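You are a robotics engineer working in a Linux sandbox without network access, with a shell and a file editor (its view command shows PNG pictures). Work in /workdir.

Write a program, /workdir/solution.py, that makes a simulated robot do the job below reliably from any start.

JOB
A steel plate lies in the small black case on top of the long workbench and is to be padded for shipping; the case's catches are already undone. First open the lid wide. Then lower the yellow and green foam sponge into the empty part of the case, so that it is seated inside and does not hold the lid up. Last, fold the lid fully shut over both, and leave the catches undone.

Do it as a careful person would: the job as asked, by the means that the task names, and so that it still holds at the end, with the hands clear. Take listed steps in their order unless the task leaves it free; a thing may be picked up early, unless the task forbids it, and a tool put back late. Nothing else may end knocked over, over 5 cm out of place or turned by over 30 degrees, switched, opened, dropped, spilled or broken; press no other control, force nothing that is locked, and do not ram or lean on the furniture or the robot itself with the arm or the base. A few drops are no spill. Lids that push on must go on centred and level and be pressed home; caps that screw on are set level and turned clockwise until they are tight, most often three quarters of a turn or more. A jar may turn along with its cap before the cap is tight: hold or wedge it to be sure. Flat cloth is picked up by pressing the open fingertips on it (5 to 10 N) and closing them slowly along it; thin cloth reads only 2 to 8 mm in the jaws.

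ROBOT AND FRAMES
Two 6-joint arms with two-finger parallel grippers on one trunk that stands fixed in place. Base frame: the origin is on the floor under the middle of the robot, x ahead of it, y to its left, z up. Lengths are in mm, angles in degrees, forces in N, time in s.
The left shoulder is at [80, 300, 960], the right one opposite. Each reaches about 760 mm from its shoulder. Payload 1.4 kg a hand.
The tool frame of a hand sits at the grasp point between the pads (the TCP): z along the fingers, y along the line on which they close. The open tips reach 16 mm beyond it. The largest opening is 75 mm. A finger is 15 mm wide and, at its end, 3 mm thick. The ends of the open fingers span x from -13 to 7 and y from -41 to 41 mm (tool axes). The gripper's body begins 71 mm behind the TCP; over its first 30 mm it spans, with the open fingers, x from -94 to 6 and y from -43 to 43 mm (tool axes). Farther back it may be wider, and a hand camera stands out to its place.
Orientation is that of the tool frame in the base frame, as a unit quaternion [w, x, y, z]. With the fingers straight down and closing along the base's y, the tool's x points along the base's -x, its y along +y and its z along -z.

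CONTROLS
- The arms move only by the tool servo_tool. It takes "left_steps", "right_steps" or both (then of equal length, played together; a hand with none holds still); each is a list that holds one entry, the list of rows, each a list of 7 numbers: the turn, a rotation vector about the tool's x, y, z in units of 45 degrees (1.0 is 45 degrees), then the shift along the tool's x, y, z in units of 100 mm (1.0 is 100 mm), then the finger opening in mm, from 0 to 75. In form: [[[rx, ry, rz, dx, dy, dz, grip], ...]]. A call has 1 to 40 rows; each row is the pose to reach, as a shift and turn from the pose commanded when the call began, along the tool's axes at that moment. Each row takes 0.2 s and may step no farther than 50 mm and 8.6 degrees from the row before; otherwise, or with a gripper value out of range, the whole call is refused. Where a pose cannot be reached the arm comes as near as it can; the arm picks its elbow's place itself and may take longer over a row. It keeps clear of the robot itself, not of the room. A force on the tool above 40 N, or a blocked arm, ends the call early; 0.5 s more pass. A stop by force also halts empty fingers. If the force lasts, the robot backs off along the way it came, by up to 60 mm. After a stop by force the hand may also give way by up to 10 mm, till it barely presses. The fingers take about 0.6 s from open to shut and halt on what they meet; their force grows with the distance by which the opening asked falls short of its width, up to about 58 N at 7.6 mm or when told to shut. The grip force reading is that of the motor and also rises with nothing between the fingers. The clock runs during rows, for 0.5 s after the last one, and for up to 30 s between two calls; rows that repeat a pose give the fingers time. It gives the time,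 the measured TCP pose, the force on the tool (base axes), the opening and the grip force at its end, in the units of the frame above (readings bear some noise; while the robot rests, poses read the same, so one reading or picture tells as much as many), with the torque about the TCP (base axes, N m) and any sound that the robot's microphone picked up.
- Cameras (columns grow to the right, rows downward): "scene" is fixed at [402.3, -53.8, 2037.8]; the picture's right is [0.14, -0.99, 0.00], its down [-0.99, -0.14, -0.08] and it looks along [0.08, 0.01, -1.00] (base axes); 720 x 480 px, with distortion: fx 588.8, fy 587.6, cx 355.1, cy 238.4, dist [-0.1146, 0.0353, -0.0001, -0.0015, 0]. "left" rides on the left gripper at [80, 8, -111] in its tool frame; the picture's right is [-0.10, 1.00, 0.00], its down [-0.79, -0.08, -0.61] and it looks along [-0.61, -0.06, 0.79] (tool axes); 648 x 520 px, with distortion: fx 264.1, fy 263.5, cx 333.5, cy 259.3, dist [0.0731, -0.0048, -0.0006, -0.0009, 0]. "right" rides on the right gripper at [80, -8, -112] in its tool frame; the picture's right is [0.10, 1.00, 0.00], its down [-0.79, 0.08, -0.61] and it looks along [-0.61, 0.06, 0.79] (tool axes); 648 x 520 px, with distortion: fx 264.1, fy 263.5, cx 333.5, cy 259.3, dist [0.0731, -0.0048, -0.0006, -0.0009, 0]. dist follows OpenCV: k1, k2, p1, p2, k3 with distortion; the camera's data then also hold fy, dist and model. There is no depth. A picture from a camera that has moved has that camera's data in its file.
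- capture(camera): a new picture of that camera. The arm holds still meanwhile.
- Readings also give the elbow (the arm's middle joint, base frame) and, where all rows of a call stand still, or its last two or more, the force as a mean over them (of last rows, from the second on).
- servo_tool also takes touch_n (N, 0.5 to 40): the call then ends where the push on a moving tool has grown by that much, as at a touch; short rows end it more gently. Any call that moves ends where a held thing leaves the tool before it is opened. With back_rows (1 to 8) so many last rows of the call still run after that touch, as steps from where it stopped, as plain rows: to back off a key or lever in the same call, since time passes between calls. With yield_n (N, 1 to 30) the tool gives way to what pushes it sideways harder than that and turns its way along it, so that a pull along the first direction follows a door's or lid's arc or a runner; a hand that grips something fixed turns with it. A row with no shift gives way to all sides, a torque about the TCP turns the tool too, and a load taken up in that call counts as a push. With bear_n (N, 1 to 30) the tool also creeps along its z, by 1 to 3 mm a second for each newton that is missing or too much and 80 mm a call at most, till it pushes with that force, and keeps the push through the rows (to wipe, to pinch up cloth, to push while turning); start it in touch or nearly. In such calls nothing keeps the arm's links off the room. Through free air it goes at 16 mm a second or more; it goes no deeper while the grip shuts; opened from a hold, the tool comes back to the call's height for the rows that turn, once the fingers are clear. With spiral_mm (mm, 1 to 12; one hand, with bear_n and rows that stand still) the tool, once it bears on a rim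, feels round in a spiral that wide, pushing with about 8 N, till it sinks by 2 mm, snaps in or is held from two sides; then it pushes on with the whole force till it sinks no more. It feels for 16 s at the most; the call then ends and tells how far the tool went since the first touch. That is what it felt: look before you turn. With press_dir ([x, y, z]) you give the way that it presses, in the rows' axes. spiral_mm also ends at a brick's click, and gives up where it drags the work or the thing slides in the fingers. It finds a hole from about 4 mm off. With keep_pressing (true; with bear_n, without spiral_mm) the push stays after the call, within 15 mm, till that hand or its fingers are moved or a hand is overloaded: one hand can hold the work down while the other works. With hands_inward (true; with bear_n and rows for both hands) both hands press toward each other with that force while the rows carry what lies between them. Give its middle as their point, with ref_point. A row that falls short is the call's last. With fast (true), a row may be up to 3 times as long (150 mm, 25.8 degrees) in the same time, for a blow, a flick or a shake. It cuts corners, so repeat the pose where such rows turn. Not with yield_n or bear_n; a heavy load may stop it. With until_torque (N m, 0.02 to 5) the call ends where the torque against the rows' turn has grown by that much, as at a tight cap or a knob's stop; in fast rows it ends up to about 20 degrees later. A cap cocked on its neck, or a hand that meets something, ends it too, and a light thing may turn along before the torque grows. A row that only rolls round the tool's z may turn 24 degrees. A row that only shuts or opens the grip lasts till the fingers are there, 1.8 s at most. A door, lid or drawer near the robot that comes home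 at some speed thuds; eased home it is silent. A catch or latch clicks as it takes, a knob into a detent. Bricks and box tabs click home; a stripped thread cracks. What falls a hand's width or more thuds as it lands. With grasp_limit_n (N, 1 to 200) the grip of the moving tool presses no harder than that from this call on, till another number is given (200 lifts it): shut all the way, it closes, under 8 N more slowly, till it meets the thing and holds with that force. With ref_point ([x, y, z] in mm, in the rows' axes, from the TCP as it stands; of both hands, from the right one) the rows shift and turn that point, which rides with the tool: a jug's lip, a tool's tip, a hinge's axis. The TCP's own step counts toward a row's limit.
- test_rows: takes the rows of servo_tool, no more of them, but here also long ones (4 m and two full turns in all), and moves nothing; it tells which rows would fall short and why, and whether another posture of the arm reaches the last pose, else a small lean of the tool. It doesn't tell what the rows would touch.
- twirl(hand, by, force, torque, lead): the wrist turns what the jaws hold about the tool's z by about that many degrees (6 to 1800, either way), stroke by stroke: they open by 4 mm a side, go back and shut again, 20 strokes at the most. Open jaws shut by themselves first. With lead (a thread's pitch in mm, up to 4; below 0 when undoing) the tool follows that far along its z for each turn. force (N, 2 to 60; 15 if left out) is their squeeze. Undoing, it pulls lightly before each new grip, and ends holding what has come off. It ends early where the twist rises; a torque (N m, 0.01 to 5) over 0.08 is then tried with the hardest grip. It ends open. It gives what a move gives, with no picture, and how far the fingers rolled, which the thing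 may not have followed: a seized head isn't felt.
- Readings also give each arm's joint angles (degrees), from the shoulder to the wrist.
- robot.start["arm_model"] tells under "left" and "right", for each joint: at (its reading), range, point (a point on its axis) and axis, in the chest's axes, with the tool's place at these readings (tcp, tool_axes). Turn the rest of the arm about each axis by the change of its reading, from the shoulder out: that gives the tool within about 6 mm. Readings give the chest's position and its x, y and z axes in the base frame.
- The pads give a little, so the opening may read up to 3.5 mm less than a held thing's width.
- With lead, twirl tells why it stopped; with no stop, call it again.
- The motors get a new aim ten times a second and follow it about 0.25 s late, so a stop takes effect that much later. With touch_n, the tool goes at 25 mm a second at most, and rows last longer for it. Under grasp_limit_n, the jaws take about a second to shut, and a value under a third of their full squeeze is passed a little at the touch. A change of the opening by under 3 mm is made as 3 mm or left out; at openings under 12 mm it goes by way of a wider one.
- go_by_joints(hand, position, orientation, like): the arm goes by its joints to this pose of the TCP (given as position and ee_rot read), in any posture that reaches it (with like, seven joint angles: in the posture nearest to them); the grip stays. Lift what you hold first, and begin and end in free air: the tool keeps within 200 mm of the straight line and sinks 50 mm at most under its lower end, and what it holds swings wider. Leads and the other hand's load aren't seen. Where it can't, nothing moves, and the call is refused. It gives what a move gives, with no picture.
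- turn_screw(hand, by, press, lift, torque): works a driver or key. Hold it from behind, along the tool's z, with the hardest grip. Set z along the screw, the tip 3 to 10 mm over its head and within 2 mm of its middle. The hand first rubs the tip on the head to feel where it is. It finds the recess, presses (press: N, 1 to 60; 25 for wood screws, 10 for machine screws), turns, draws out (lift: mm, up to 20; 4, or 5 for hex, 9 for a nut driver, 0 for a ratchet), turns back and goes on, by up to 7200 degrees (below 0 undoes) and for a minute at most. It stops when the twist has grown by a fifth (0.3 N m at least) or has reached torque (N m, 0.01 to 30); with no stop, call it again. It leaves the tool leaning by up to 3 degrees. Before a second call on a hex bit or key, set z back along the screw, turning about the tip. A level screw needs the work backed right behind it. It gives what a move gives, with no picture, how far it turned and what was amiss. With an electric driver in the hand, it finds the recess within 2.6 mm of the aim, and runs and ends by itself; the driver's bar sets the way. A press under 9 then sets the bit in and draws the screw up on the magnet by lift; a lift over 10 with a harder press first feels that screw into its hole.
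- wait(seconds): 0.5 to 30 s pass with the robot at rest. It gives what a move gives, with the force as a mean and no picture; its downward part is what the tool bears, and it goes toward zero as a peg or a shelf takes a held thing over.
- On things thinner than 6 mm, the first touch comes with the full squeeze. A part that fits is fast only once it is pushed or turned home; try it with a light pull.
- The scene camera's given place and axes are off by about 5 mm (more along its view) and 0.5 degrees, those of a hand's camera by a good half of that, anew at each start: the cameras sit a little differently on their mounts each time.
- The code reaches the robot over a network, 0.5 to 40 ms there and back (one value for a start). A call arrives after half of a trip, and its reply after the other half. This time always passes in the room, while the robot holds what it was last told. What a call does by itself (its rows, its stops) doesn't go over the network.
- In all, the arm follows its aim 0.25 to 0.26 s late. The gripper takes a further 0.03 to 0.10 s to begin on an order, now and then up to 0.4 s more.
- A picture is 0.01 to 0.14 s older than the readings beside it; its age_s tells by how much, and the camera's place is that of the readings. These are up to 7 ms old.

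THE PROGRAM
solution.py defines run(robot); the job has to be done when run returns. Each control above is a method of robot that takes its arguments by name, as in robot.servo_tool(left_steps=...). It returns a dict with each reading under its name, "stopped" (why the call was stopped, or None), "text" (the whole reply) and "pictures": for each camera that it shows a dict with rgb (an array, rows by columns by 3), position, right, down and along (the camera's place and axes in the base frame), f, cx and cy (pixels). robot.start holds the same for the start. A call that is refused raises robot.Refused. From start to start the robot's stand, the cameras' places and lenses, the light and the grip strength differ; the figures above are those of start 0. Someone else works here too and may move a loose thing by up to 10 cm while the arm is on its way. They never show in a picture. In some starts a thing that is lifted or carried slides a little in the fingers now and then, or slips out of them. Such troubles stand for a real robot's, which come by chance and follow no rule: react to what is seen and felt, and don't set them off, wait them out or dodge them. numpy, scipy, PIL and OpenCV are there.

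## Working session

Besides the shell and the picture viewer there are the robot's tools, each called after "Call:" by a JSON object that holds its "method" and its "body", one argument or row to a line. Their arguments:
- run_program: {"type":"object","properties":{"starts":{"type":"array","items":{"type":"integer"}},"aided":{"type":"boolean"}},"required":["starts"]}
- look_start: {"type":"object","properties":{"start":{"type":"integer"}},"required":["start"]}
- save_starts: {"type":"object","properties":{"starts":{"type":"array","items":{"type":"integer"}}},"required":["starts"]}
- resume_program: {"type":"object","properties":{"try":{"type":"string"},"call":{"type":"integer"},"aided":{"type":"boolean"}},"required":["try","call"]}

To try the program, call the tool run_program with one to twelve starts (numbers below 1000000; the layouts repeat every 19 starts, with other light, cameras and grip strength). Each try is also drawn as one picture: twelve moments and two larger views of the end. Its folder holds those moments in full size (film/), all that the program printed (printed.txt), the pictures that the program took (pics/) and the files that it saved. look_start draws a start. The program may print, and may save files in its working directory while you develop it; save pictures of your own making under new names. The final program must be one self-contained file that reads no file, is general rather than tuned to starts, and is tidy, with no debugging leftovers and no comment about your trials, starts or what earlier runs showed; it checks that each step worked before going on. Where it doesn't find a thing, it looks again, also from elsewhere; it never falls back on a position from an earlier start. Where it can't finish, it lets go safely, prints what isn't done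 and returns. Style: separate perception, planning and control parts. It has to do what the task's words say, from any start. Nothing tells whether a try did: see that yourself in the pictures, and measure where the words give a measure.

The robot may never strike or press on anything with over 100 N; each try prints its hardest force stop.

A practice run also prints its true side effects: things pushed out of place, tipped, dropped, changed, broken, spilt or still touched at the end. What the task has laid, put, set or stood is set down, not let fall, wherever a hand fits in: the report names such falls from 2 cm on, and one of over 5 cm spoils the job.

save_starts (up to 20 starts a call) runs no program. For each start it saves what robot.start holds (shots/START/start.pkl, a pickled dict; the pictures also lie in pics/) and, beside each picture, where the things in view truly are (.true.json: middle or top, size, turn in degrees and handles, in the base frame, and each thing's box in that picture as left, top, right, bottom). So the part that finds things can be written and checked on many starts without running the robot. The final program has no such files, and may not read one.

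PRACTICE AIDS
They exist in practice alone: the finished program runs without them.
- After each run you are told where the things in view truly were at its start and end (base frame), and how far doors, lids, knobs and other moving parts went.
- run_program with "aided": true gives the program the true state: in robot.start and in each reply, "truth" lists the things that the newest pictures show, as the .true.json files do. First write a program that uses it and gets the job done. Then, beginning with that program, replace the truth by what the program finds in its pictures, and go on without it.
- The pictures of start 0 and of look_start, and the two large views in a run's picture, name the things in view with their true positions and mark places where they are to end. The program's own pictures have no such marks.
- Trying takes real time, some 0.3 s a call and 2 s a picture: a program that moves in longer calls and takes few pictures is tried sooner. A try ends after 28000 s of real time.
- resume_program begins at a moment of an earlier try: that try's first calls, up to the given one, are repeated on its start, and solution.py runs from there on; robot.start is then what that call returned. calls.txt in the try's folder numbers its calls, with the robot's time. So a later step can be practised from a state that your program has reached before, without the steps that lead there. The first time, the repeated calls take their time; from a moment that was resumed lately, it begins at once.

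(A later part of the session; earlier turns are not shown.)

Call:
{"method": "run_program", "body": {
  "starts": [5003,16180,27182,38411,49157,60221,71993,82519,93701,104729,215443,326011]
}}

```text
start 5003: the program ran to its end; ended at 155 s after 89 calls; force stops 0; side effects: none; picture: runs/029_start5003/film.png
truly, at the start (base frame, mm): small socket case lid middle [580.0, -70.0, 969.0], turned to -0.0 degrees (shut 0.0, open 105.0); sponge middle [470.0, 140.0, 936.0]; oily rag middle [518.0, 280.0, 924.0], its own corners [[613.0, 382.0, 923.0], [417.0, 376.0, 925.0], [422.0, 179.0, 924.0], [619.0, 182.0, 923.0]], 100% lying open; small socket case right catch middle [428.0, 4.0, 953.0], turned to 80.0 degrees (shut 0.0, open 80.0); bench mat middle [492.0, -601.0, 920.0], its own corners [[624.0, -347.0, 923.0], [376.0, -347.0, 903.0], [377.0, -847.0, 892.0], [617.0, -848.0, 923.0]], 96% lying open; small socket case middle [571.0, -53.0, 939.0], turned -152.0 degrees; small socket case left catch middle [603.0, 97.0, 953.0], turned to 80.0 degrees (shut 0.0, open 80.0); nailer case left catch middle [546.0, -181.0, 540.0], turned to -0.0 degrees (shut 0.0, open 80.0); nailer case right catch middle [546.0, -459.0, 540.0], turned to -0.0 degrees (shut 0.0, open 80.0)
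truly, at the end (base frame, mm): small socket case lid middle [580.0, -70.0, 969.0], turned to -0.0 degrees (shut 0.0, open 105.0); sponge middle [507.0, -85.0, 941.0]; small socket case top [580.0, -70.0, 925.0], turned -152.0 degrees; oily rag middle [518.0, 280.0, 924.0], its own corners [[613.0, 382.0, 923.0], [417.0, 376.0, 925.0], [422.0, 179.0, 924.0], [619.0, 182.0, 923.0]], 100% lying open; bench mat middle [492.0, -601.0, 920.0], its own corners [[624.0, -347.0, 923.0], [376.0, -347.0, 903.0], [377.0, -847.0, 892.0], [617.0, -848.0, 923.0]], 96% lying open; small socket case right catch middle [428.0, 4.0, 953.0], turned to 80.0 degrees (shut 0.0, open 80.0)
truly, parts that move: small socket case lid turns from 0 (shut) to 105 (open) degrees: -0 at the start, -0 to 105 on the way, -0 at the end; small socket case right catch turns from 0 (shut) to 80 (open) degrees: 80 at the start, 80 to 80 on the way, 80 at the end; small socket case left catch turns from 0 (shut) to 80 (open) degrees: 80 at the start, 80 to 80 on the way, 80 at the end; nailer case left catch turns from 0 (shut) to 80 (open) degrees: -0 at the start, -0 to -0 on the way, -0 at the end; nailer case right catch turns from 0 (shut) to 80 (open) degrees: -0 at the start, -0 to -0 on the way, -0 at the end; palm sander switch turns from 0 (shut) to 50 (open) degrees: -0 at the start, -0 to -0 on the way, -0 at the end

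start 16180: the program ran to its end; ended at 142 s after 85 calls; force stops 0; side effects: none; picture: runs/029_start16180/film.png
truly, at the start (base frame, mm): small socket case lid middle [530.0, -20.0, 969.0], turned to -0.0 degrees (shut 0.0, open 105.0); sponge middle [420.0, 190.0, 936.0]; oily rag middle [468.0, 330.0, 924.0], its own corners [[563.0, 432.0, 923.0], [367.0, 426.0, 925.0], [372.0, 229.0, 924.0], [569.0, 232.0, 923.0]], 100% lying open; bench mat middle [442.0, -551.0, 920.0], its own corners [[574.0, -297.0, 923.0], [326.0, -297.0, 903.0], [327.0, -797.0, 892.0], [567.0, -798.0, 923.0]], 96% lying open; small socket case right catch middle [378.0, 54.0, 953.0], turned to 80.0 degrees (shut 0.0, open 80.0); small socket case left catch middle [553.0, 147.0, 953.0], turned to 80.0 degrees (shut 0.0, open 80.0); small socket case middle [521.0, -3.0, 939.0], turned -152.0 degrees; steel plate middle [591.0, 12.0, 931.0], turned -62.0 degrees; paper cut list middle [710.0, 360.0, 920.0], its own corners [[787.0, 519.0, 920.0], [575.0, 474.0, 920.0], [633.0, 201.0, 920.0], [845.0, 246.0, 920.0]], 100% lying open
truly, at the end (base frame, mm): small socket case lid middle [530.0, -20.0, 969.0], turned to -0.0 degrees (shut 0.0, open 105.0); sponge middle [459.0, -34.0, 941.0]; small socket case top [530.0, -20.0, 925.0], turned -152.0 degrees; oily rag middle [468.0, 330.0, 924.0], its own corners [[563.0, 432.0, 923.0], [367.0, 426.0, 925.0], [372.0, 229.0, 924.0], [569.0, 232.0, 923.0]], 100% lying open; bench mat middle [442.0, -551.0, 920.0], its own corners [[574.0, -297.0, 923.0], [326.0, -297.0, 903.0], [327.0, -797.0, 892.0], [567.0, -798.0, 923.0]], 96% lying open; small socket case right catch middle [378.0, 54.0, 953.0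], turned to 80.0 degrees (shut 0.0, open 80.0); small socket case left catch middle [553.0, 147.0, 953.0], turned to 80.0 degrees (shut 0.0, open 80.0)
truly, parts that move: small socket case lid turns from 0 (shut) to 105 (open) degrees: -0 at the start, -0 to 105 on the way, -0 at the end; small socket case right catch turns from 0 (shut) to 80 (open) degrees: 80 at the start, 80 to 80 on the way, 80 at the end; small socket case left catch turns from 0 (shut) to 80 (open) degrees: 80 at the start, 80 to 80 on the way, 80 at the end; palm sander switch turns from 0 (shut) to 50 (open) degrees: -0 at the start, -0 to -0 on the way, -0 at the end

start 27182: the program ran to its end; ended at 155 s after 88 calls; force stops 0; side effects: none; picture: runs/029_start27182/film.png
truly, at the start (base frame, mm): small socket case lid middle [580.0, -120.0, 969.0], turned to -0.0 degrees (shut 0.0, open 105.0); sponge middle [470.0, 90.0, 936.0]; oily rag middle [518.0, 230.0, 924.0], its own corners [[613.0, 332.0, 923.0], [417.0, 326.0, 925.0], [422.0, 129.0, 924.0], [619.0, 132.0, 923.0]], 100% lying open; small socket case right catch middle [428.0, -46.0, 953.0], turned to 80.0 degrees (shut 0.0, open 80.0); small socket case middle [571.0, -103.0, 939.0], turned -152.0 degrees; small socket case left catch middle [603.0, 47.0, 953.0], turned to 80.0 degrees (shut 0.0, open 80.0); bench mat middle [492.0, -651.0, 920.0], its own corners [[624.0, -397.0, 923.0], [376.0, -397.0, 903.0], [377.0, -897.0, 892.0], [617.0, -898.0, 923.0]], 96% lying open; steel plate middle [641.0, -88.0, 931.0], turned -62.0 degrees; nailer case left catch middle [546.0, -231.0, 540.0], turned to -0.0 degrees (shut 0.0, open 80.0)
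truly, at the end (base frame, mm): small socket case lid middle [580.0, -120.0, 969.0], turned to -0.0 degrees (shut 0.0, open 105.0); sponge middle [513.0, -129.0, 941.0]; small socket case top [580.0, -120.0, 925.0], turned -152.0 degrees; oily rag middle [518.0, 230.0, 924.0], its own corners [[613.0, 332.0, 923.0], [417.0, 326.0, 925.0], [422.0, 129.0, 924.0], [619.0, 132.0, 923.0]], 100% lying open; bench mat middle [492.0, -651.0, 920.0], its own corners [[624.0, -397.0, 923.0], [376.0, -397.0, 903.0], [377.0, -897.0, 892.0], [617.0, -898.0, 923.0]], 96% lying open; small socket case right catch middle [428.0, -46.0, 953.0], turned to 80.0 degrees (shut 0.0, open 80.0); small socket case middle [571.0, -103.0, 939.0], turned -152.0 degrees
truly, parts that move: small socket case lid turns from 0 (shut) to 105 (open) degrees: -0 at the start, -0 to 105 on the way, -0 at the end; small socket case right catch turns from 0 (shut) to 80 (open) degrees: 80 at the start, 80 to 80 on the way, 80 at the end; small socket case left catch turns from 0 (shut) to 80 (open) degrees: 80 at the start, 80 to 80 on the way, 80 at the end; nailer case left catch turns from 0 (shut) to 80 (open) degrees: -0 at the start, -0 to -0 on the way, -0 at the end; palm sander switch turns from 0 (shut) to 50 (open) degrees: -0 at the start, -0 to -0 on the way, -0 at the end; sander pad turns from 0 (shut) to 360 (open) degrees: 0 at the start, 0 to 0 on the way, 0 at the end

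start 38411: the program ran to its end; ended at 152 s after 85 calls; force stops 0; side effects: none; picture: runs/029_start38411/film.png
truly, at the start (base frame, mm): small socket case lid middle [580.0, -120.0, 969.0], turned to -0.0 degrees (shut 0.0, open 105.0); sponge middle [470.0, 90.0, 936.0]; oily rag middle [518.0, 230.0, 924.0], its own corners [[613.0, 332.0, 923.0], [417.0, 326.0, 925.0], [422.0, 129.0, 924.0], [619.0, 132.0, 923.0]], 100% lying open; small socket case right catch middle [428.0, -46.0, 953.0], turned to 80.0 degrees (shut 0.0, open 80.0); small socket case middle [571.0, -103.0, 939.0], turned -152.0 degrees; small socket case left catch middle [603.0, 47.0, 953.0], turned to 80.0 degrees (shut 0.0, open 80.0); bench mat middle [492.0, -651.0, 920.0], its own corners [[624.0, -397.0, 923.0], [376.0, -397.0, 903.0], [377.0, -897.0, 892.0], [617.0, -898.0, 923.0]], 96% lying open; steel plate middle [641.0, -88.0, 931.0], turned -62.0 degrees; nailer case left catch middle [546.0, -231.0, 540.0], turned to -0.0 degrees (shut 0.0, open 80.0)
truly, at the end (base frame, mm): small socket case lid middle [580.0, -120.0, 969.0], turned to -0.0 degrees (shut 0.0, open 105.0); sponge middle [514.0, -129.0, 941.0]; small socket case top [580.0, -120.0, 925.0], turned -152.0 degrees; oily rag middle [518.0, 230.0, 924.0], its own corners [[613.0, 332.0, 923.0], [417.0, 326.0, 925.0], [422.0, 129.0, 924.0], [619.0, 132.0, 923.0]], 100% lying open; bench mat middle [492.0, -651.0, 920.0], its own corners [[624.0, -397.0, 923.0], [376.0, -397.0, 903.0], [377.0, -897.0, 892.0], [617.0, -898.0, 923.0]], 96% lying open; small socket case right catch middle [428.0, -46.0, 953.0], turned to 80.0 degrees (shut 0.0, open 80.0); palm sander switch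 middle [570.0, 664.0, 1022.0], turned to -0.0 degrees (shut 0.0, open 50.0); small socket case middle [571.0, -103.0, 939.0], turned -152.0 degrees; palm sander middle [540.0, 746.0, 998.0], turned 20.0 degrees; sander pad middle [551.0, 721.0, 930.0], turned to 0.0 degrees (shut 0.0, open 360.0)
truly, parts that move: small socket case lid turns from 0 (shut) to 105 (open) degrees: -0 at the start, -0 to 105 on the way, -0 at the end; small socket case right catch turns from 0 (shut) to 80 (open) degrees: 80 at the start, 80 to 80 on the way, 80 at the end; small socket case left catch turns from 0 (shut) to 80 (open) degrees: 80 at the start, 80 to 80 on the way, 80 at the end; nailer case left catch turns from 0 (shut) to 80 (open) degrees: -0 at the start, -0 to -0 on the way, -0 at the end; palm sander switch turns from 0 (shut) to 50 (open) degrees: -0 at the start, -0 to -0 on the way, -0 at the end; sander pad turns from 0 (shut) to 360 (open) degrees: 0 at the start, 0 to 0 on the way, 0 at the end

start 49157: the program ran to its end; ended at 152 s after 90 calls; force stops 0; side effects: none; picture: runs/029_start49157/film.png
truly, at the start (base frame, mm): small socket case lid middle [580.0, -120.0, 969.0], turned to -0.0 degrees (shut 0.0, open 105.0); sponge middle [470.0, 90.0, 936.0]; oily rag middle [518.0, 230.0, 924.0], its own corners [[613.0, 332.0, 923.0], [417.0, 326.0, 925.0], [422.0, 129.0, 924.0], [619.0, 132.0, 923.0]], 100% lying open; small socket case right catch middle [428.0, -46.0, 953.0], turned to 80.0 degrees (shut 0.0, open 80.0); small socket case middle [571.0, -103.0, 939.0], turned -152.0 degrees; small socket case left catch middle [603.0, 47.0, 953.0], turned to 80.0 degrees (shut 0.0, open 80.0); bench mat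 middle [492.0, -651.0, 920.0], its own corners [[624.0, -397.0, 923.0], [376.0, -397.0, 903.0], [377.0, -897.0, 892.0], [617.0, -898.0, 923.0]], 96% lying open; steel plate middle [641.0, -88.0, 931.0], turned -62.0 degrees; nailer case left catch middle [546.0, -231.0, 540.0], turned to -0.0 degrees (shut 0.0, open 80.0)
truly, at the end (base frame, mm): small socket case lid middle [580.0, -120.0, 969.0], turned to -0.0 degrees (shut 0.0, open 105.0); sponge middle [517.0, -121.0, 941.0]; small socket case top [580.0, -120.0, 925.0], turned -152.0 degrees; oily rag middle [518.0, 230.0, 924.0], its own corners [[613.0, 332.0, 923.0], [417.0, 326.0, 925.0], [422.0, 129.0, 924.0], [619.0, 132.0, 923.0]], 100% lying open; bench mat middle [492.0, -651.0, 920.0], its own corners [[624.0, -397.0, 923.0], [376.0, -397.0, 903.0], [377.0, -897.0, 892.0], [617.0, -898.0, 923.0]], 96% lying open; small socket case right catch middle [428.0, -46.0, 953.0], turned to 80.0 degrees (shut 0.0, open 80.0); palm sander switch middle [570.0, 664.0, 1022.0], turned to -0.0 degrees (shut 0.0, open 50.0); small socket case middle [571.0, -103.0, 939.0], turned -152.0 degrees; palm sander middle [540.0, 746.0, 998.0], turned 20.0 degrees; sander pad middle [551.0, 721.0, 930.0], turned to 0.0 degrees (shut 0.0, open 360.0)
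truly, parts that move: small socket case lid turns from 0 (shut) to 105 (open) degrees: -0 at the start, -0 to 105 on the way, -0 at the end; small socket case right catch turns from 0 (shut) to 80 (open) degrees: 80 at the start, 80 to 80 on the way, 80 at the end; small socket case left catch turns from 0 (shut) to 80 (open) degrees: 80 at the start, 80 to 80 on the way, 80 at the end; nailer case left catch turns from 0 (shut) to 80 (open) degrees: -0 at the start, -0 to -0 on the way, -0 at the end; palm sander switch turns from 0 (shut) to 50 (open) degrees: -0 at the start, -0 to -0 on the way, -0 at the end; sander pad turns from 0 (shut) to 360 (open) degrees: 0 at the start, 0 to 0 on the way, 0 at the end

start 60221: the program ran to its end; ended at 151 s after 86 calls; force stops 0; side effects: none; picture: runs/029_start60221/film.png
truly, at the start (base frame, mm): small socket case lid middle [580.0, -120.0, 969.0], turned to -0.0 degrees (shut 0.0, open 105.0); sponge middle [470.0, 90.0, 936.0]; oily rag middle [518.0, 230.0, 924.0], its own corners [[613.0, 332.0, 923.0], [417.0, 326.0, 925.0], [422.0, 129.0, 924.0], [619.0, 132.0, 923.0]], 100% lying open; small socket case right catch middle [428.0, -46.0, 953.0], turned to 80.0 degrees (shut 0.0, open 80.0); small socket case middle [571.0, -103.0, 939.0], turned -152.0 degrees; small socket case left catch middle [603.0, 47.0, 953.0], turned to 80.0 degrees (shut 0.0, open 80.0); steel plate middle [641.0, -88.0, 931.0], turned -62.0 degrees; bench mat middle [492.0, -651.0, 920.0], its own corners [[624.0, -397.0, 923.0], [376.0, -397.0, 903.0], [377.0, -897.0, 892.0], [617.0, -898.0, 923.0]], 96% lying open; nailer case left catch middle [546.0, -231.0, 540.0], turned to -0.0 degrees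 (shut 0.0, open 80.0)
truly, at the end (base frame, mm): small socket case lid middle [580.0, -120.0, 969.0], turned to -0.0 degrees (shut 0.0, open 105.0); sponge middle [513.0, -123.0, 941.0]; small socket case top [580.0, -120.0, 925.0], turned -152.0 degrees; oily rag middle [518.0, 230.0, 924.0], its own corners [[613.0, 332.0, 923.0], [417.0, 326.0, 925.0], [422.0, 129.0, 924.0], [619.0, 132.0, 923.0]], 100% lying open; bench mat middle [492.0, -651.0, 920.0], its own corners [[624.0, -397.0, 923.0], [376.0, -397.0, 903.0], [377.0, -897.0, 892.0], [617.0, -898.0, 923.0]], 96% lying open; small socket case right catch middle [428.0, -46.0, 953.0], turned to 80.0 degrees (shut 0.0, open 80.0); small socket case middle [571.0, -103.0, 939.0], turned -152.0 degrees
truly, parts that move: small socket case lid turns from 0 (shut) to 105 (open) degrees: -0 at the start, -0 to 105 on the way, -0 at the end; small socket case right catch turns from 0 (shut) to 80 (open) degrees: 80 at the start, 80 to 80 on the way, 80 at the end; small socket case left catch turns from 0 (shut) to 80 (open) degrees: 80 at the start, 80 to 80 on the way, 80 at the end; nailer case left catch turns from 0 (shut) to 80 (open) degrees: -0 at the start, -0 to -0 on the way, -0 at the end; palm sander switch turns from 0 (shut) to 50 (open) degrees: -0 at the start, -0 to -0 on the way, -0 at the end; sander pad turns from 0 (shut) to 360 (open) degrees: 0 at the start, 0 to 0 on the way, 0 at the end

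start 71993: the program ran to its end; ended at 140 s after 85 calls; force stops 0; side effects: none; picture: runs/029_start71993/film.png
truly, at the start (base frame, mm): small socket case lid middle [530.0, -20.0, 969.0], turned to -0.0 degrees (shut 0.0, open 105.0); sponge middle [420.0, 190.0, 936.0]; oily rag middle [468.0, 330.0, 924.0], its own corners [[563.0, 432.0, 923.0], [367.0, 426.0, 925.0], [372.0, 229.0, 924.0], [569.0, 232.0, 923.0]], 100% lying open; bench mat middle [442.0, -551.0, 920.0], its own corners [[574.0, -297.0, 923.0], [326.0, -297.0, 903.0], [327.0, -797.0, 892.0], [567.0, -798.0, 923.0]], 96% lying open; small socket case right catch middle [378.0, 54.0, 953.0], turned to 80.0 degrees (shut 0.0, open 80.0); small socket case left catch middle [553.0, 147.0, 953.0], turned to 80.0 degrees (shut 0.0, open 80.0); small socket case middle [521.0, -3.0, 939.0], turned -152.0 degrees; paper cut list middle [710.0, 360.0, 920.0], its own corners [[787.0, 519.0, 920.0], [575.0, 474.0, 920.0], [633.0, 201.0, 920.0], [845.0, 246.0, 920.0]], 100% lying open
truly, at the end (base frame, mm): small socket case lid middle [530.0, -20.0, 969.0], turned to -0.0 degrees (shut 0.0, open 105.0); sponge middle [461.0, -30.0, 941.0]; small socket case top [530.0, -20.0, 925.0], turned -152.0 degrees; oily rag middle [468.0, 330.0, 924.0], its own corners [[563.0, 432.0, 923.0], [367.0, 426.0, 925.0], [372.0, 229.0, 924.0], [569.0, 232.0, 923.0]], 100% lying open; bench mat middle [442.0, -551.0, 920.0], its own corners [[574.0, -297.0, 923.0], [326.0, -297.0, 903.0], [327.0, -797.0, 892.0], [567.0, -798.0, 923.0]], 96% lying open; small socket case right catch middle [378.0, 54.0, 953.0], turned to 80.0 degrees (shut 0.0, open 80.0); small socket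 case left catch middle [553.0, 147.0, 953.0], turned to 80.0 degrees (shut 0.0, open 80.0); palm sander switch middle [520.0, 764.0, 1022.0], turned to -0.0 degrees (shut 0.0, open 50.0)
truly, parts that move: small socket case lid turns from 0 (shut) to 105 (open) degrees: -0 at the start, -0 to 105 on the way, -0 at the end; small socket case right catch turns from 0 (shut) to 80 (open) degrees: 80 at the start, 80 to 80 on the way, 80 at the end; small socket case left catch turns from 0 (shut) to 80 (open) degrees: 80 at the start, 80 to 80 on the way, 80 at the end; palm sander switch turns from 0 (shut) to 50 (open) degrees: -0 at the start, -0 to -0 on the way, -0 at the end

start 82519: the program ran to its end; ended at 142 s after 86 calls; force stops 0; side effects: none; picture: runs/029_start82519/film.png
truly, at the start (base frame, mm): small socket case lid middle [530.0, -20.0, 969.0], turned to -0.0 degrees (shut 0.0, open 105.0); sponge middle [420.0, 190.0, 936.0]; oily rag middle [468.0, 330.0, 924.0], its own corners [[563.0, 432.0, 923.0], [367.0, 426.0, 925.0], [372.0, 229.0, 924.0], [569.0, 232.0, 923.0]], 100% lying open; bench mat middle [442.0, -551.0, 920.0], its own corners [[574.0, -297.0, 923.0], [326.0, -297.0, 903.0], [327.0, -797.0, 892.0], [567.0, -798.0, 923.0]], 96% lying open; small socket case right catch middle [378.0, 54.0, 953.0], turned to 80.0 degrees (shut 0.0, open 80.0); small socket case left catch middle [553.0, 147.0, 953.0], turned to 80.0 degrees (shut 0.0, open 80.0); small socket case middle [521.0, -3.0, 939.0], turned -152.0 degrees; paper cut list middle [710.0, 360.0, 920.0], its own corners [[787.0, 519.0, 920.0], [575.0, 474.0, 920.0], [633.0, 201.0, 920.0], [845.0, 246.0, 920.0]], 100% lying open
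truly, at the end (base frame, mm): small socket case lid middle [530.0, -20.0, 969.0], turned to -0.0 degrees (shut 0.0, open 105.0); sponge middle [460.0, -29.0, 941.0]; small socket case top [530.0, -20.0, 925.0], turned -152.0 degrees; oily rag middle [468.0, 330.0, 924.0], its own corners [[563.0, 432.0, 923.0], [367.0, 426.0, 925.0], [372.0, 229.0, 924.0], [569.0, 232.0, 923.0]], 100% lying open; bench mat middle [442.0, -551.0, 920.0], its own corners [[574.0, -297.0, 923.0], [326.0, -297.0, 903.0], [327.0, -797.0, 892.0], [567.0, -798.0, 923.0]], 96% lying open; small socket case right catch middle [378.0, 54.0, 953.0], turned to 80.0 degrees (shut 0.0, open 80.0); small socket case left catch middle [553.0, 147.0, 953.0], turned to 80.0 degrees (shut 0.0, open 80.0)
truly, parts that move: small socket case lid turns from 0 (shut) to 105 (open) degrees: -0 at the start, -0 to 105 on the way, -0 at the end; small socket case right catch turns from 0 (shut) to 80 (open) degrees: 80 at the start, 80 to 80 on the way, 80 at the end; small socket case left catch turns from 0 (shut) to 80 (open) degrees: 80 at the start, 80 to 80 on the way, 80 at the end; palm sander switch turns from 0 (shut) to 50 (open) degrees: -0 at the start, -0 to -0 on the way, -0 at the end

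start 93701: the program ran to its end; ended at 153 s after 88 calls; force stops 0; side effects: none; picture: runs/029_start93701/film.png
truly, at the start (base frame, mm): small socket case lid middle [580.0, -120.0, 969.0], turned to -0.0 degrees (shut 0.0, open 105.0); sponge middle [470.0, 90.0, 936.0]; oily rag middle [518.0, 230.0, 924.0], its own corners [[613.0, 332.0, 923.0], [417.0, 326.0, 925.0], [422.0, 129.0, 924.0], [619.0, 132.0, 923.0]], 100% lying open; small socket case right catch middle [428.0, -46.0, 953.0], turned to 80.0 degrees (shut 0.0, open 80.0); small socket case middle [571.0, -103.0, 939.0], turned -152.0 degrees; bench mat middle [492.0, -651.0, 920.0], its own corners [[624.0, -397.0, 923.0], [376.0, -397.0, 903.0], [377.0, -897.0, 892.0], [617.0, -898.0, 923.0]], 96% lying open; small socket case left catch middle [603.0, 47.0, 953.0], turned to 80.0 degrees (shut 0.0, open 80.0); nailer case left catch middle [546.0, -231.0, 540.0], turned to -0.0 degrees (shut 0.0, open 80.0)
truly, at the end (base frame, mm): small socket case lid middle [580.0, -120.0, 969.0], turned to -0.0 degrees (shut 0.0, open 105.0); sponge middle [512.0, -127.0, 941.0]; small socket case top [580.0, -120.0, 925.0], turned -152.0 degrees; oily rag middle [518.0, 230.0, 924.0], its own corners [[613.0, 332.0, 923.0], [417.0, 326.0, 925.0], [422.0, 129.0, 924.0], [619.0, 132.0, 923.0]], 100% lying open; bench mat middle [492.0, -651.0, 920.0], its own corners [[624.0, -397.0, 923.0], [376.0, -397.0, 903.0], [377.0, -897.0, 892.0], [617.0, -898.0, 923.0]], 96% lying open; small socket case right catch middle [428.0, -46.0, 953.0], turned to 80.0 degrees (shut 0.0, open 80.0); small socket case middle [571.0, -103.0, 939.0], turned -152.0 degrees
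truly, parts that move: small socket case lid turns from 0 (shut) to 105 (open) degrees: -0 at the start, -0 to 105 on the way, -0 at the end; small socket case right catch turns from 0 (shut) to 80 (open) degrees: 80 at the start, 80 to 80 on the way, 80 at the end; small socket case left catch turns from 0 (shut) to 80 (open) degrees: 80 at the start, 80 to 80 on the way, 80 at the end; nailer case left catch turns from 0 (shut) to 80 (open) degrees: -0 at the start, -0 to -0 on the way, -0 at the end; palm sander switch turns from 0 (shut) to 50 (open) degrees: -0 at the start, -0 to -0 on the way, -0 at the end; sander pad turns from 0 (shut) to 360 (open) degrees: 0 at the start, 0 to 0 on the way, 0 at the end

start 104729: the program ran to its end; ended at 156 s after 89 calls; force stops 0; side effects: none; picture: runs/029_start104729/film.png
truly, at the start (base frame, mm): small socket case lid middle [580.0, -120.0, 969.0], turned to -0.0 degrees (shut 0.0, open 105.0); sponge middle [470.0, 90.0, 936.0]; oily rag middle [518.0, 230.0, 924.0], its own corners [[613.0, 332.0, 923.0], [417.0, 326.0, 925.0], [422.0, 129.0, 924.0], [619.0, 132.0, 923.0]], 100% lying open; small socket case right catch middle [428.0, -46.0, 953.0], turned to 80.0 degrees (shut 0.0, open 80.0); small socket case middle [571.0, -103.0, 939.0], turned -152.0 degrees; small socket case left catch middle [603.0, 47.0, 953.0], turned to 80.0 degrees (shut 0.0, open 80.0); bench mat middle [492.0, -651.0, 920.0], its own corners [[624.0, -397.0, 923.0], [376.0, -397.0, 903.0], [377.0, -897.0, 892.0], [617.0, -898.0, 923.0]], 96% lying open; steel plate middle [641.0, -88.0, 931.0], turned -62.0 degrees; nailer case left catch middle [546.0, -231.0, 540.0], turned to -0.0 degrees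 (shut 0.0, open 80.0)
truly, at the end (base frame, mm): small socket case lid middle [580.0, -120.0, 969.0], turned to -0.0 degrees (shut 0.0, open 105.0); sponge middle [514.0, -125.0, 941.0]; small socket case top [580.0, -120.0, 925.0], turned -152.0 degrees; oily rag middle [518.0, 230.0, 924.0], its own corners [[613.0, 332.0, 923.0], [417.0, 326.0, 925.0], [422.0, 129.0, 924.0], [619.0, 132.0, 923.0]], 100% lying open; bench mat middle [492.0, -651.0, 920.0], its own corners [[624.0, -397.0, 923.0], [376.0, -397.0, 903.0], [377.0, -897.0, 892.0], [617.0, -898.0, 923.0]], 96% lying open; small socket case right catch middle [428.0, -46.0, 953.0], turned to 80.0 degrees (shut 0.0, open 80.0); small socket case middle [571.0, -103.0, 939.0], turned -152.0 degrees
truly, parts that move: small socket case lid turns from 0 (shut) to 105 (open) degrees: -0 at the start, -0 to 105 on the way, -0 at the end; small socket case right catch turns from 0 (shut) to 80 (open) degrees: 80 at the start, 80 to 80 on the way, 80 at the end; small socket case left catch turns from 0 (shut) to 80 (open) degrees: 80 at the start, 80 to 80 on the way, 80 at the end; nailer case left catch turns from 0 (shut) to 80 (open) degrees: -0 at the start, -0 to -0 on the way, -0 at the end; palm sander switch turns from 0 (shut) to 50 (open) degrees: -0 at the start, -0 to -0 on the way, -0 at the end; sander pad turns from 0 (shut) to 360 (open) degrees: 0 at the start, 0 to 0 on the way, 0 at the end

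start 215443: the program ran to its end; ended at 139 s after 84 calls; force stops 0; side effects: none; picture: runs/029_start215443/film.png
truly, at the start (base frame, mm): small socket case lid middle [530.0, -20.0, 969.0], turned to -0.0 degrees (shut 0.0, open 105.0); sponge middle [420.0, 190.0, 936.0]; oily rag middle [468.0, 330.0, 924.0], its own corners [[563.0, 432.0, 923.0], [367.0, 426.0, 925.0], [372.0, 229.0, 924.0], [569.0, 232.0, 923.0]], 100% lying open; bench mat middle [442.0, -551.0, 920.0], its own corners [[574.0, -297.0, 923.0], [326.0, -297.0, 903.0], [327.0, -797.0, 892.0], [567.0, -798.0, 923.0]], 96% lying open; small socket case right catch middle [378.0, 54.0, 953.0], turned to 80.0 degrees (shut 0.0, open 80.0); small socket case left catch middle [553.0, 147.0, 953.0], turned to 80.0 degrees (shut 0.0, open 80.0); small socket case middle [521.0, -3.0, 939.0], turned -152.0 degrees; paper cut list middle [710.0, 360.0, 920.0], its own corners [[787.0, 519.0, 920.0], [575.0, 474.0, 920.0], [633.0, 201.0, 920.0], [845.0, 246.0, 920.0]], 100% lying open
truly, at the end (base frame, mm): small socket case lid middle [530.0, -20.0, 969.0], turned to -0.0 degrees (shut 0.0, open 105.0); sponge middle [460.0, -25.0, 941.0]; small socket case top [530.0, -20.0, 925.0], turned -152.0 degrees; oily rag middle [468.0, 330.0, 924.0], its own corners [[563.0, 432.0, 923.0], [367.0, 426.0, 925.0], [372.0, 229.0, 924.0], [569.0, 232.0, 923.0]], 100% lying open; bench mat middle [442.0, -551.0, 920.0], its own corners [[574.0, -297.0, 923.0], [326.0, -297.0, 903.0], [327.0, -797.0, 892.0], [567.0, -798.0, 923.0]], 96% lying open; small socket case right catch middle [378.0, 54.0, 953.0], turned to 80.0 degrees (shut 0.0, open 80.0); small socket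 case left catch middle [553.0, 147.0, 953.0], turned to 80.0 degrees (shut 0.0, open 80.0)
truly, parts that move: small socket case lid turns from 0 (shut) to 105 (open) degrees: -0 at the start, -0 to 105 on the way, -0 at the end; small socket case right catch turns from 0 (shut) to 80 (open) degrees: 80 at the start, 80 to 80 on the way, 80 at the end; small socket case left catch turns from 0 (shut) to 80 (open) degrees: 80 at the start, 80 to 80 on the way, 80 at the end; palm sander switch turns from 0 (shut) to 50 (open) degrees: -0 at the start, -0 to -0 on the way, -0 at the end
Starting the step over: the lid has left the fingers.

start 326011: the program ran to its end; ended at 147 s after 87 calls; force stops 0; side effects: none; picture: runs/029_start326011/film.png
truly, at the start (base frame, mm): small socket case lid middle [580.0, -70.0, 969.0], turned to -0.0 degrees (shut 0.0, open 105.0); sponge middle [470.0, 140.0, 936.0]; oily rag middle [518.0, 280.0, 924.0], its own corners [[613.0, 382.0, 923.0], [417.0, 376.0, 925.0], [422.0, 179.0, 924.0], [619.0, 182.0, 923.0]], 100% lying open; small socket case right catch middle [428.0, 4.0, 953.0], turned to 80.0 degrees (shut 0.0, open 80.0); bench mat middle [492.0, -601.0, 920.0], its own corners [[624.0, -347.0, 923.0], [376.0, -347.0, 903.0], [377.0, -847.0, 892.0], [617.0, -848.0, 923.0]], 96% lying open; small socket case middle [571.0, -53.0, 939.0], turned -152.0 degrees; small socket case left catch middle [603.0, 97.0, 953.0], turned to 80.0 degrees (shut 0.0, open 80.0); steel plate middle [641.0, -38.0, 931.0], turned -62.0 degrees; nailer case left catch middle [546.0, -181.0, 540.0], turned to -0.0 degrees (shut 0.0, open 80.0); nailer case right catch middle [546.0, -459.0, 540.0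], turned to -0.0 degrees (shut 0.0, open 80.0)
truly, at the end (base frame, mm): small socket case lid middle [580.0, -70.0, 969.0], turned to -0.0 degrees (shut 0.0, open 105.0); sponge middle [512.0, -72.0, 941.0]; small socket case top [580.0, -70.0, 925.0], turned -152.0 degrees; oily rag middle [518.0, 280.0, 924.0], its own corners [[613.0, 382.0, 923.0], [417.0, 376.0, 925.0], [422.0, 179.0, 924.0], [619.0, 182.0, 923.0]], 100% lying open; bench mat middle [492.0, -601.0, 920.0], its own corners [[624.0, -347.0, 923.0], [376.0, -347.0, 903.0], [377.0, -847.0, 892.0], [617.0, -848.0, 923.0]], 96% lying open; small socket case right catch middle [428.0, 4.0, 953.0], turned to 80.0 degrees (shut 0.0, open 80.0)
truly, parts that move: small socket case lid turns from 0 (shut) to 105 (open) degrees: -0 at the start, -0 to 105 on the way, -0 at the end; small socket case right catch turns from 0 (shut) to 80 (open) degrees: 80 at the start, 80 to 80 on the way, 80 at the end; small socket case left catch turns from 0 (shut) to 80 (open) degrees: 80 at the start, 80 to 80 on the way, 80 at the end; nailer case left catch turns from 0 (shut) to 80 (open) degrees: -0 at the start, -0 to -0 on the way, -0 at the end; nailer case right catch turns from 0 (shut) to 80 (open) degrees: -0 at the start, -0 to -0 on the way, -0 at the end; palm sander switch turns from 0 (shut) to 50 (open) degrees: -0 at the start, -0 to -0 on the way, -0 at the end
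```

```bash
cd /workdir; cat runs/029_start215443/log.txt | head -150; ls runs/029_start215443
```

```text
    fit_mount [-2.7  0.6 -0.9] 0.92
#1 t1.7 l [ 271  401 1016] e[1 1 1] 0.7 g75.0/0.0 el106
    fit_mount [-3.3  0.3  6.3] 0.94
#3 t2.9 r [ 271 -402 1016] e[ 1 -2  1] 0.6 g75.0/0.2 el106
    find_case [ 588.8 -115.2  958. ] 27.5 ang -0 m 1.00
#6 t8.4 r [ 298 -100 1072] e[ 1 -2  4] 0.9 g58.0/0.2 el153
#7 t9.9 r [ 316  -59 1022] e[0 0 3] 0.3 g58.0/0.0 el158
    track_case [-6.2 -3.5 -4.5] [ 1.1  2.4 -0.6] ang 0.4 m 0.93 tcp [-208.9  176.2   68.3]
#9 t13.2 l [ 456  141 1037] e[-2  3 -1] 0.9 g50.0/0.1 el85
    track_case [-6.1 -5.   2.9] [-2.1 -0.4 -1.5] ang 0.0 m 0.98 tcp [  8.  290.7  75.8]
#11 t17.9 l [ 473   86 1024] e[-1  0  6] 0.8 g50.0/0.1 el97
    track_case [-2.7  6.1 -0.5] [ 0.2 -0.1  0.6] ang 0.0 m 0.94 tcp [ -1.3 227.1  61.3]
#13 t19.4 l [ 474   86 1003] e[0 0 7] 0.9 g50.0/0.1 el100
#14 t20.9 l [476  84 984] e[1 2 6] 0.9 g50.0/0.1 el102
#15 t21.8 l [475  82 982] e[0 1 4] 0.7 g50.0/0.0 el102
#16 t22.8 l [475  82 982] e[0 1 2] 0.7 g50.0/0.0 el102
#17 t23.7 l [475  83 982] e[0 1 0] 0.6 g50.0/0.1 el102
#18 t25.8 l [477  78 987] e[-4  9 -8] 2.7 g50.2/1.0 el102
#19 t28.6 l [478  77 996] e[ -3  10 -21] 4.5 g50.2/1.3 el99
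#20 t32.1 l [ 485   66 1046] e[  1   6 -18] 2.6 g50.0/0.5 el89
    track_case [ 1.5  0.2 -1.4] [0.9 0.2 0.5] ang 14.9 m 0.99 tcp [-210.5  176.5   68. ]
#22 t34.2 r [ 345  -48 1011] e[-1 -3  0] 0.6 g58.0/0.2 el154
#23 t35.1 r [ 346  -45 1013] e[ 0 -2  0] 0.6 g58.0/0.1 el153
    track_case [ 0.6  1.2 -0.9] [ 0.2 -0.2  0.2] ang 15.4 m 0.98 tcp [-178.8  174.1   62.4]
#25 t37.6 r [ 386  -23 1008] e[-2 -2 -3] 0.5 g58.0/0.1 el145
#26 t38.6 r [ 388  -22 1011] e[-2 -1 -3] 0.3 g58.0/0.0 el144
#27 t39.5 r [ 388  -21 1012] e[-2 -1 -2] 0.4 g31.0/0.1 el144
#28 t42.2 l [ 447  142 1062] e[ 1 -1 -8] 1.3 g50.0/0.0 el93
#29 t45.4 l [ 269  398 1017] e[-1 -3  2] 0.6 g75.0/0.1 el106
#30 t49.5 r [ 419  -81 1085] e[ -3   4 -11] 1.6 g31.0/0.1 el136
    track_case [-3.8  0.2  4.3] [ 0.4 -0.5  1. ] ang 46.0 m 0.94 tcp [-128.6  110.7  135. ]
#32 t53.8 r [ 467 -177 1126] e[-3  2 -4] 0.7 g31.0/0.2 el128
    track_case [-5.8 -1.2  3. ] [0.4 0.2 0.3] ang 84.0 m 0.95 tcp [-126.9    3.4  178.7]
#34 t58.9 r [ 494 -234 1116] e[-2  4  0] 0.8 g31.0/0.9 el126
#35 t59.8 r [ 494 -234 1116] e[-2  3 -1] 0.6 g58.0/0.1 el126
#36 t62.3 r [ 419 -279 1121] e[3 0 3] 0.6 g58.0/0.0 el137
    find_case [ 587.6 -115.8  959.1] 27.3 ang 105 m 0.99
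    fit_sponge [428.  193.4 942.2] d[ 0.5  0.3 -0. ] rot [ 0.  -0.  -0.3] m 0.86
    fit_sponge [428.8 193.6 942.2] d[ 1.3  0.5 -0. ] rot [ 0.  -0.  -0.1] m 1.00
    fit_sponge [428.1 193.8 942.1] d[ 1.   0.8 -0. ] rot [ -0.   -0.  176.7] m 0.95
    fit_sponge [428.7 194.  942.1] d[1.6 1.1 0. ] rot [ -0.    0.  175.6] m 0.95
    fit_sponge [429.7 193.6 942.2] d[1.9 0.6 0. ] rot [0.  0.  4.7] m 0.91
    fit_sponge [430.4 193.7 942.2] d[2.6 0.7 0. ] rot [-0.   0.   5.7] m 1.00
    fit_sponge [429.  194.3 942.1] d[0.7 0.7 0. ] rot [ -0.    0.  149.3] m 0.41
    fit_sponge [429.6 194.9 942.1] d[1.3 1.2 0. ] rot [ -0.    0.  149.4] m 0.50
    fit_sponge [428.3 195.2 942.2] d[1.1 1.8 0. ] rot [-0.  -0.  27.4] m 0.50
    fit_sponge [429.7 195.6 942.2] d[2.6 2.2 0. ] rot [-0.  -0.  27.8] m 0.45
    fit_sponge [428.5 196.6 942.1] d[1.3 3.1 0. ] rot [  0.   -0.  133.2] m 0.43
    fit_sponge [428.5 196.  942.1] d[1.3 2.5 0. ] rot [ -0.   -0.  134.9] m 0.35
    is_in_case False at [  1.  347.8 -17. ] Overhang(length=np.float64(179.75040919658431), outward=array([0., 1., 0.]), border=215.0)
    is_in_case False at [  1.  347.8 -17. ] Overhang(length=np.float64(179.75040919658431), outward=array([0., 1., 0.]), border=215.0)
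    plan_transfer grip [-20.    0.   11.5] tilt 40 bed [-69. 143. -17.] -82
#38 t66.0 l [ 346  193 1024] e[-3 -1  2] 0.4 g75.0/0.1 el114
    fit_sponge [415.7 185.7 938.7] d[-5.9  0.4  3.7] rot [-1.9  2.6 -1.9] m 0.92
    fit_sponge [416.1 185.7 938.5] d[-5.5  0.3  3.4] rot [-1.9  2.4 -1.6] m 0.97
    fit_sponge [416.4 185.7 938.3] d[-4.2  5.2  3.5] rot [  3.6   3.9 177.6] m 0.87
    fit_sponge [416.1 185.7 938.5] d[-4.5  5.2  3.7] rot [  3.8   3.8 177.6] m 0.90
    fit_sponge [418.7 185.9 936.6] d[-7.  -1.8  5.8] rot [-0.3  1.6  1. ] m 0.94
    fit_sponge [418.5 185.3 936.9] d[-7.2 -2.4  6. ] rot [-1.1  1.6 -0.3] m 0.92
    fit_sponge [447.4 179.4 915.2] d[ 4.1 -4.4 -2.6] rot [  6.8 -13.5  16.6] m 0.49
    fit_sponge [447.3 179.3 915.4] d[ 4.1 -4.5 -2.3] rot [  6.6 -13.4  16.6] m 0.51
    fit_sponge [441.1 187.  926.4] d[1.6 3.6 5.4] rot [ -3.3 -23.2  -3.8] m 0.41
    fit_sponge [440.9 187.5 926.7] d[1.4 4.1 5.7] rot [ -2.4 -24.5  -3.4] m 0.38
    fit_sponge [428.3 175.6 931.2] d[ 2.6 -3.6  1.8] rot [  0.8   4.9 153. ] m 0.31
    fit_sponge [426.3 175.2 933.2] d[ 0.6 -4.1  3.8] rot [  2.6   5.3 152.9] m 0.39
#40 t69.5 l [383 189 985] e[-2  0  0] 0.5 g75.0/0.0 el116
    fit_sponge [418.3 188.1 937.3] d[ 2.2  2.4 -1.2] rot [-1.7  1.9 -1.6] m 0.92
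#42 t71.0 l [394 189 975] e[-1 -1  3] 0.3 g75.0/0.0 el117
    fit_sponge [419.3 188.4 936.6] d[ 1.   0.3 -0.7] rot [-1.6  1.4 -1. ] m 0.90
#44 t72.4 l [398 188 960] e[-1 -2  3] 0.5 g75.0/0.0 el120
    fit_sponge [417.8 188.9 937.2] d[-1.4  0.5  0.6] rot [-2.   1.8 -1.4] m 0.91
#46 t73.6 l [398 191 950] e[-1 -1  4] 0.4 g75.0/0.0 el122
    fit_sponge [417.4 188.9 937.3] d[-0.5  0.   0.1] rot [-2.1  1.7 -1.9] m 0.87
#48 t77.4 l [400 190 948] e[ 0 -2  2] 0.8 g40.5/6.6 el122
    held_patch [328. 212.]
#50 t79.6 l [ 400  192 1001] e[ 0  0 -6] 0.6 g37.5/6.5 el110
#51 t82.9 l [ 403  191 1007] e[-2  0  0] 0.4 g37.5/6.3 el112
    held_patch [326.9 210.1]
    track_case [-4.2 -2.5  4.3] [-1.5 -0.3 -1.1] ang 105.0 m 1.00 tcp [-18.7 357.9  45. ]
#54 t84.4 l [ 408  181 1007] e[0 2 4] 0.7 g37.5/6.4 el113
#55 t85.3 l [ 406  180 1002] e[0 2 3] 0.5 g37.5/6.6 el114
#56 t89.3 l [ 472   45 1006] e[-1  2  1] 0.4 g37.5/6.1 el91
#57 t91.2 l [ 442   -6 1007] e[-1  1  0] 0.5 g37.5/6.2 el91
    held_patch [326.5 210.5]
#59 t93.0 l [443  -7 984] e[-2  1  3] 0.5 g37.5/6.5 el91
#60 t95.1 l [444  -8 960] e[-1  1  4] 0.8 g37.5/6.5 el90
#61 t97.1 l [445  -8 960] e[0 2 5] 0.9 g75.0/0.1 el90
#62 t99.9 l [ 420   30 1015] e[ 3 -2 -1] 0.2 g75.0/0.1 el89
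#63 t104.0 l [ 269  399 1014] e[-1 -1 -1] 0.5 g75.0/0.2 el107
    find_case [ 587.7 -115.7  959.3] 27.3 ang 105 m 0.98
    fit_sponge [471.3 -22.1 942.3] d[3.8 1.7 0. ] rot [ -0.   -0.  124.8] m 1.00
    fit_sponge [471.3 -22.1 942.3] d[3.7 1.7 0. ] rot [ -0.   -0.  124.6] m 1.00
    fit_sponge [471.6 -22.3 942.3] d[4.1 0.6 0. ] rot [ -0.   -0.  128.5] m 1.00
    fit_sponge [471.5 -22.4 942.3] d[4.  0.4 0. ] rot [ -0.   -0.  128.7] m 1.00
    fit_sponge [470.3 -24.1 942.3] d[ 2.5 -0.9  0. ] rot [ -0.   0. 111.] m 0.73
    fit_sponge [470.4 -24.3 942.3] d[ 2.7 -1.1  0. ] rot [ -0.    0.  112.9] m 0.83
    fit_sponge [468.9 -24.1 942.3] d[ 1.4 -0.8  0. ] rot [  0.   -0.  147.4] m 0.59
    fit_sponge [468.7 -23.4 942.3] d[ 1.2 -0.2  0. ] rot [  0.   -0.  147.9] m 0.64
    fit_sponge [470.6 -23.4 942.3] d[ 2.7 -1.3  0. ] rot [-0.   0.  91.6] m 0.50
    fit_sponge [469.8 -22.5 942.3] d[ 1.8 -0.3  0. ] rot [ 0.  -0.  91.4] m 0.58
    fit_sponge [468.2 -24.5 942.3] d[ 0.9 -1.3  0. ] rot [ -0.   -0.  166.3] m 0.45
    fit_sponge [468.  -24.1 942.3] d[ 0.6 -0.9  0. ] rot [ -0.  -0. 165.] m 0.41
    is_in_case True at [-60.3 136.6 -16.9] None
#65 t105.5 r [ 417 -279 1121] e[2 0 2] 0.6 g58.0/0.2 el137
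    track_case [-3.1 -0.1  4.6] [ 0.9  0.1 -0. ] ang 104.5 m 0.97 tcp [-216.3  -63.9  172.8]
#67 t107.8 r [ 443 -258 1119] e[-3 -1 -3] 0.7 g58.0/0.1 el134
#68 t108.7 r [ 448 -257 1125] e[-3 -1 -1] 0.2 g58.0/0.1 el133
    track_case [1.3 1.1 0.3] [-0.   0.3  0.3] ang 104.3 m 0.94 tcp [-180.6  -58.9  176.3]
#70 t111.3 r [ 491 -232 1122] e[-3  0 -3] 1.0 g58.0/0.0 el126
#71 t112.2 r [ 491 -232 1122] e[-3  0 -3] 1.0 g31.0/0.0 el126
#72 t116.0 r [ 449 -153 1139] e[ 3 -1  1] 0.5 g31.0/0.2 el128
    track_case [ 1.6 -0.9 -0.8] [-0.7  0.7  0.4] ang 77.2 m 0.90 tcp [-130.2   33.9  183.8]
#74 t119.9 r [ 402  -75 1103] e[0 0 1] 0.8 g31.0/0.3 el136
    track_case [ 0.2 -1.5 -3.4] [-1.4 -0.3 -0.1] ang 105.0 m 0.95 tcp [-131.   122.9  144.7]
!! Starting the step over: the lid has left the fingers.
!! #76 heard thud
#76 t121.9 r [ 355 -106 1112] e[2 2 4] 1.1 g31.0/0.0 el142
#77 t125.6 r [ 271 -397 1013] e[ 1  3 -2] 0.3 g74.8/0.1 el107
    find_case [ 589.3 -115.2  957.9] 27.6 ang -0 m 1.00
#79 t130.6 r [ 299 -100 1070] e[ 1 -2  2] 0.7 g57.8/0.0 el154
#80 t132.2 r [ 316  -59 1022] e[-1  1  3] 0.5 g57.8/0.0 el158
    track_case [-6.9 -3.4 -4.3] [ 1.1  2.5 -0.7] ang 0.4 m 0.91 tcp [-208.9  176.6   68.6]
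#82 t134.1 r [ 266  -87 1028] e[1 2 3] 0.5 g57.8/0.1 el164
#83 t138.6 r [ 270 -400 1013] e[ 0  0 -2] 0.4 g74.8/0.0 el107
    find_case [ 589.1 -115.1  958.3] 27.6 ang -0 m 1.00
calls.txt
film
film.png
log.txt
pics
printed.txt
snap002_left.pkl
snap004_right.pkl
snap005_scene.pkl
snap008_right.pkl
snap010_left.pkl
snap012_left.pkl
snap021_right.pkl
snap024_right.pkl
snap031_right.pkl
snap033_right.pkl
snap037_scene.pkl
snap039_left.pkl
snap041_left.pkl
snap043_left.pkl
snap045_left.pkl
snap047_left.pkl
snap049_left.pkl
snap052_left.pkl
snap053_left.pkl
snap058_left.pkl
snap064_scene.pkl
snap066_right.pkl
snap069_right.pkl
snap073_right.pkl
snap075_right.pkl
snap078_scene.pkl
snap081_right.pkl
snap084_scene.pkl
solution.py
state.pkl
```

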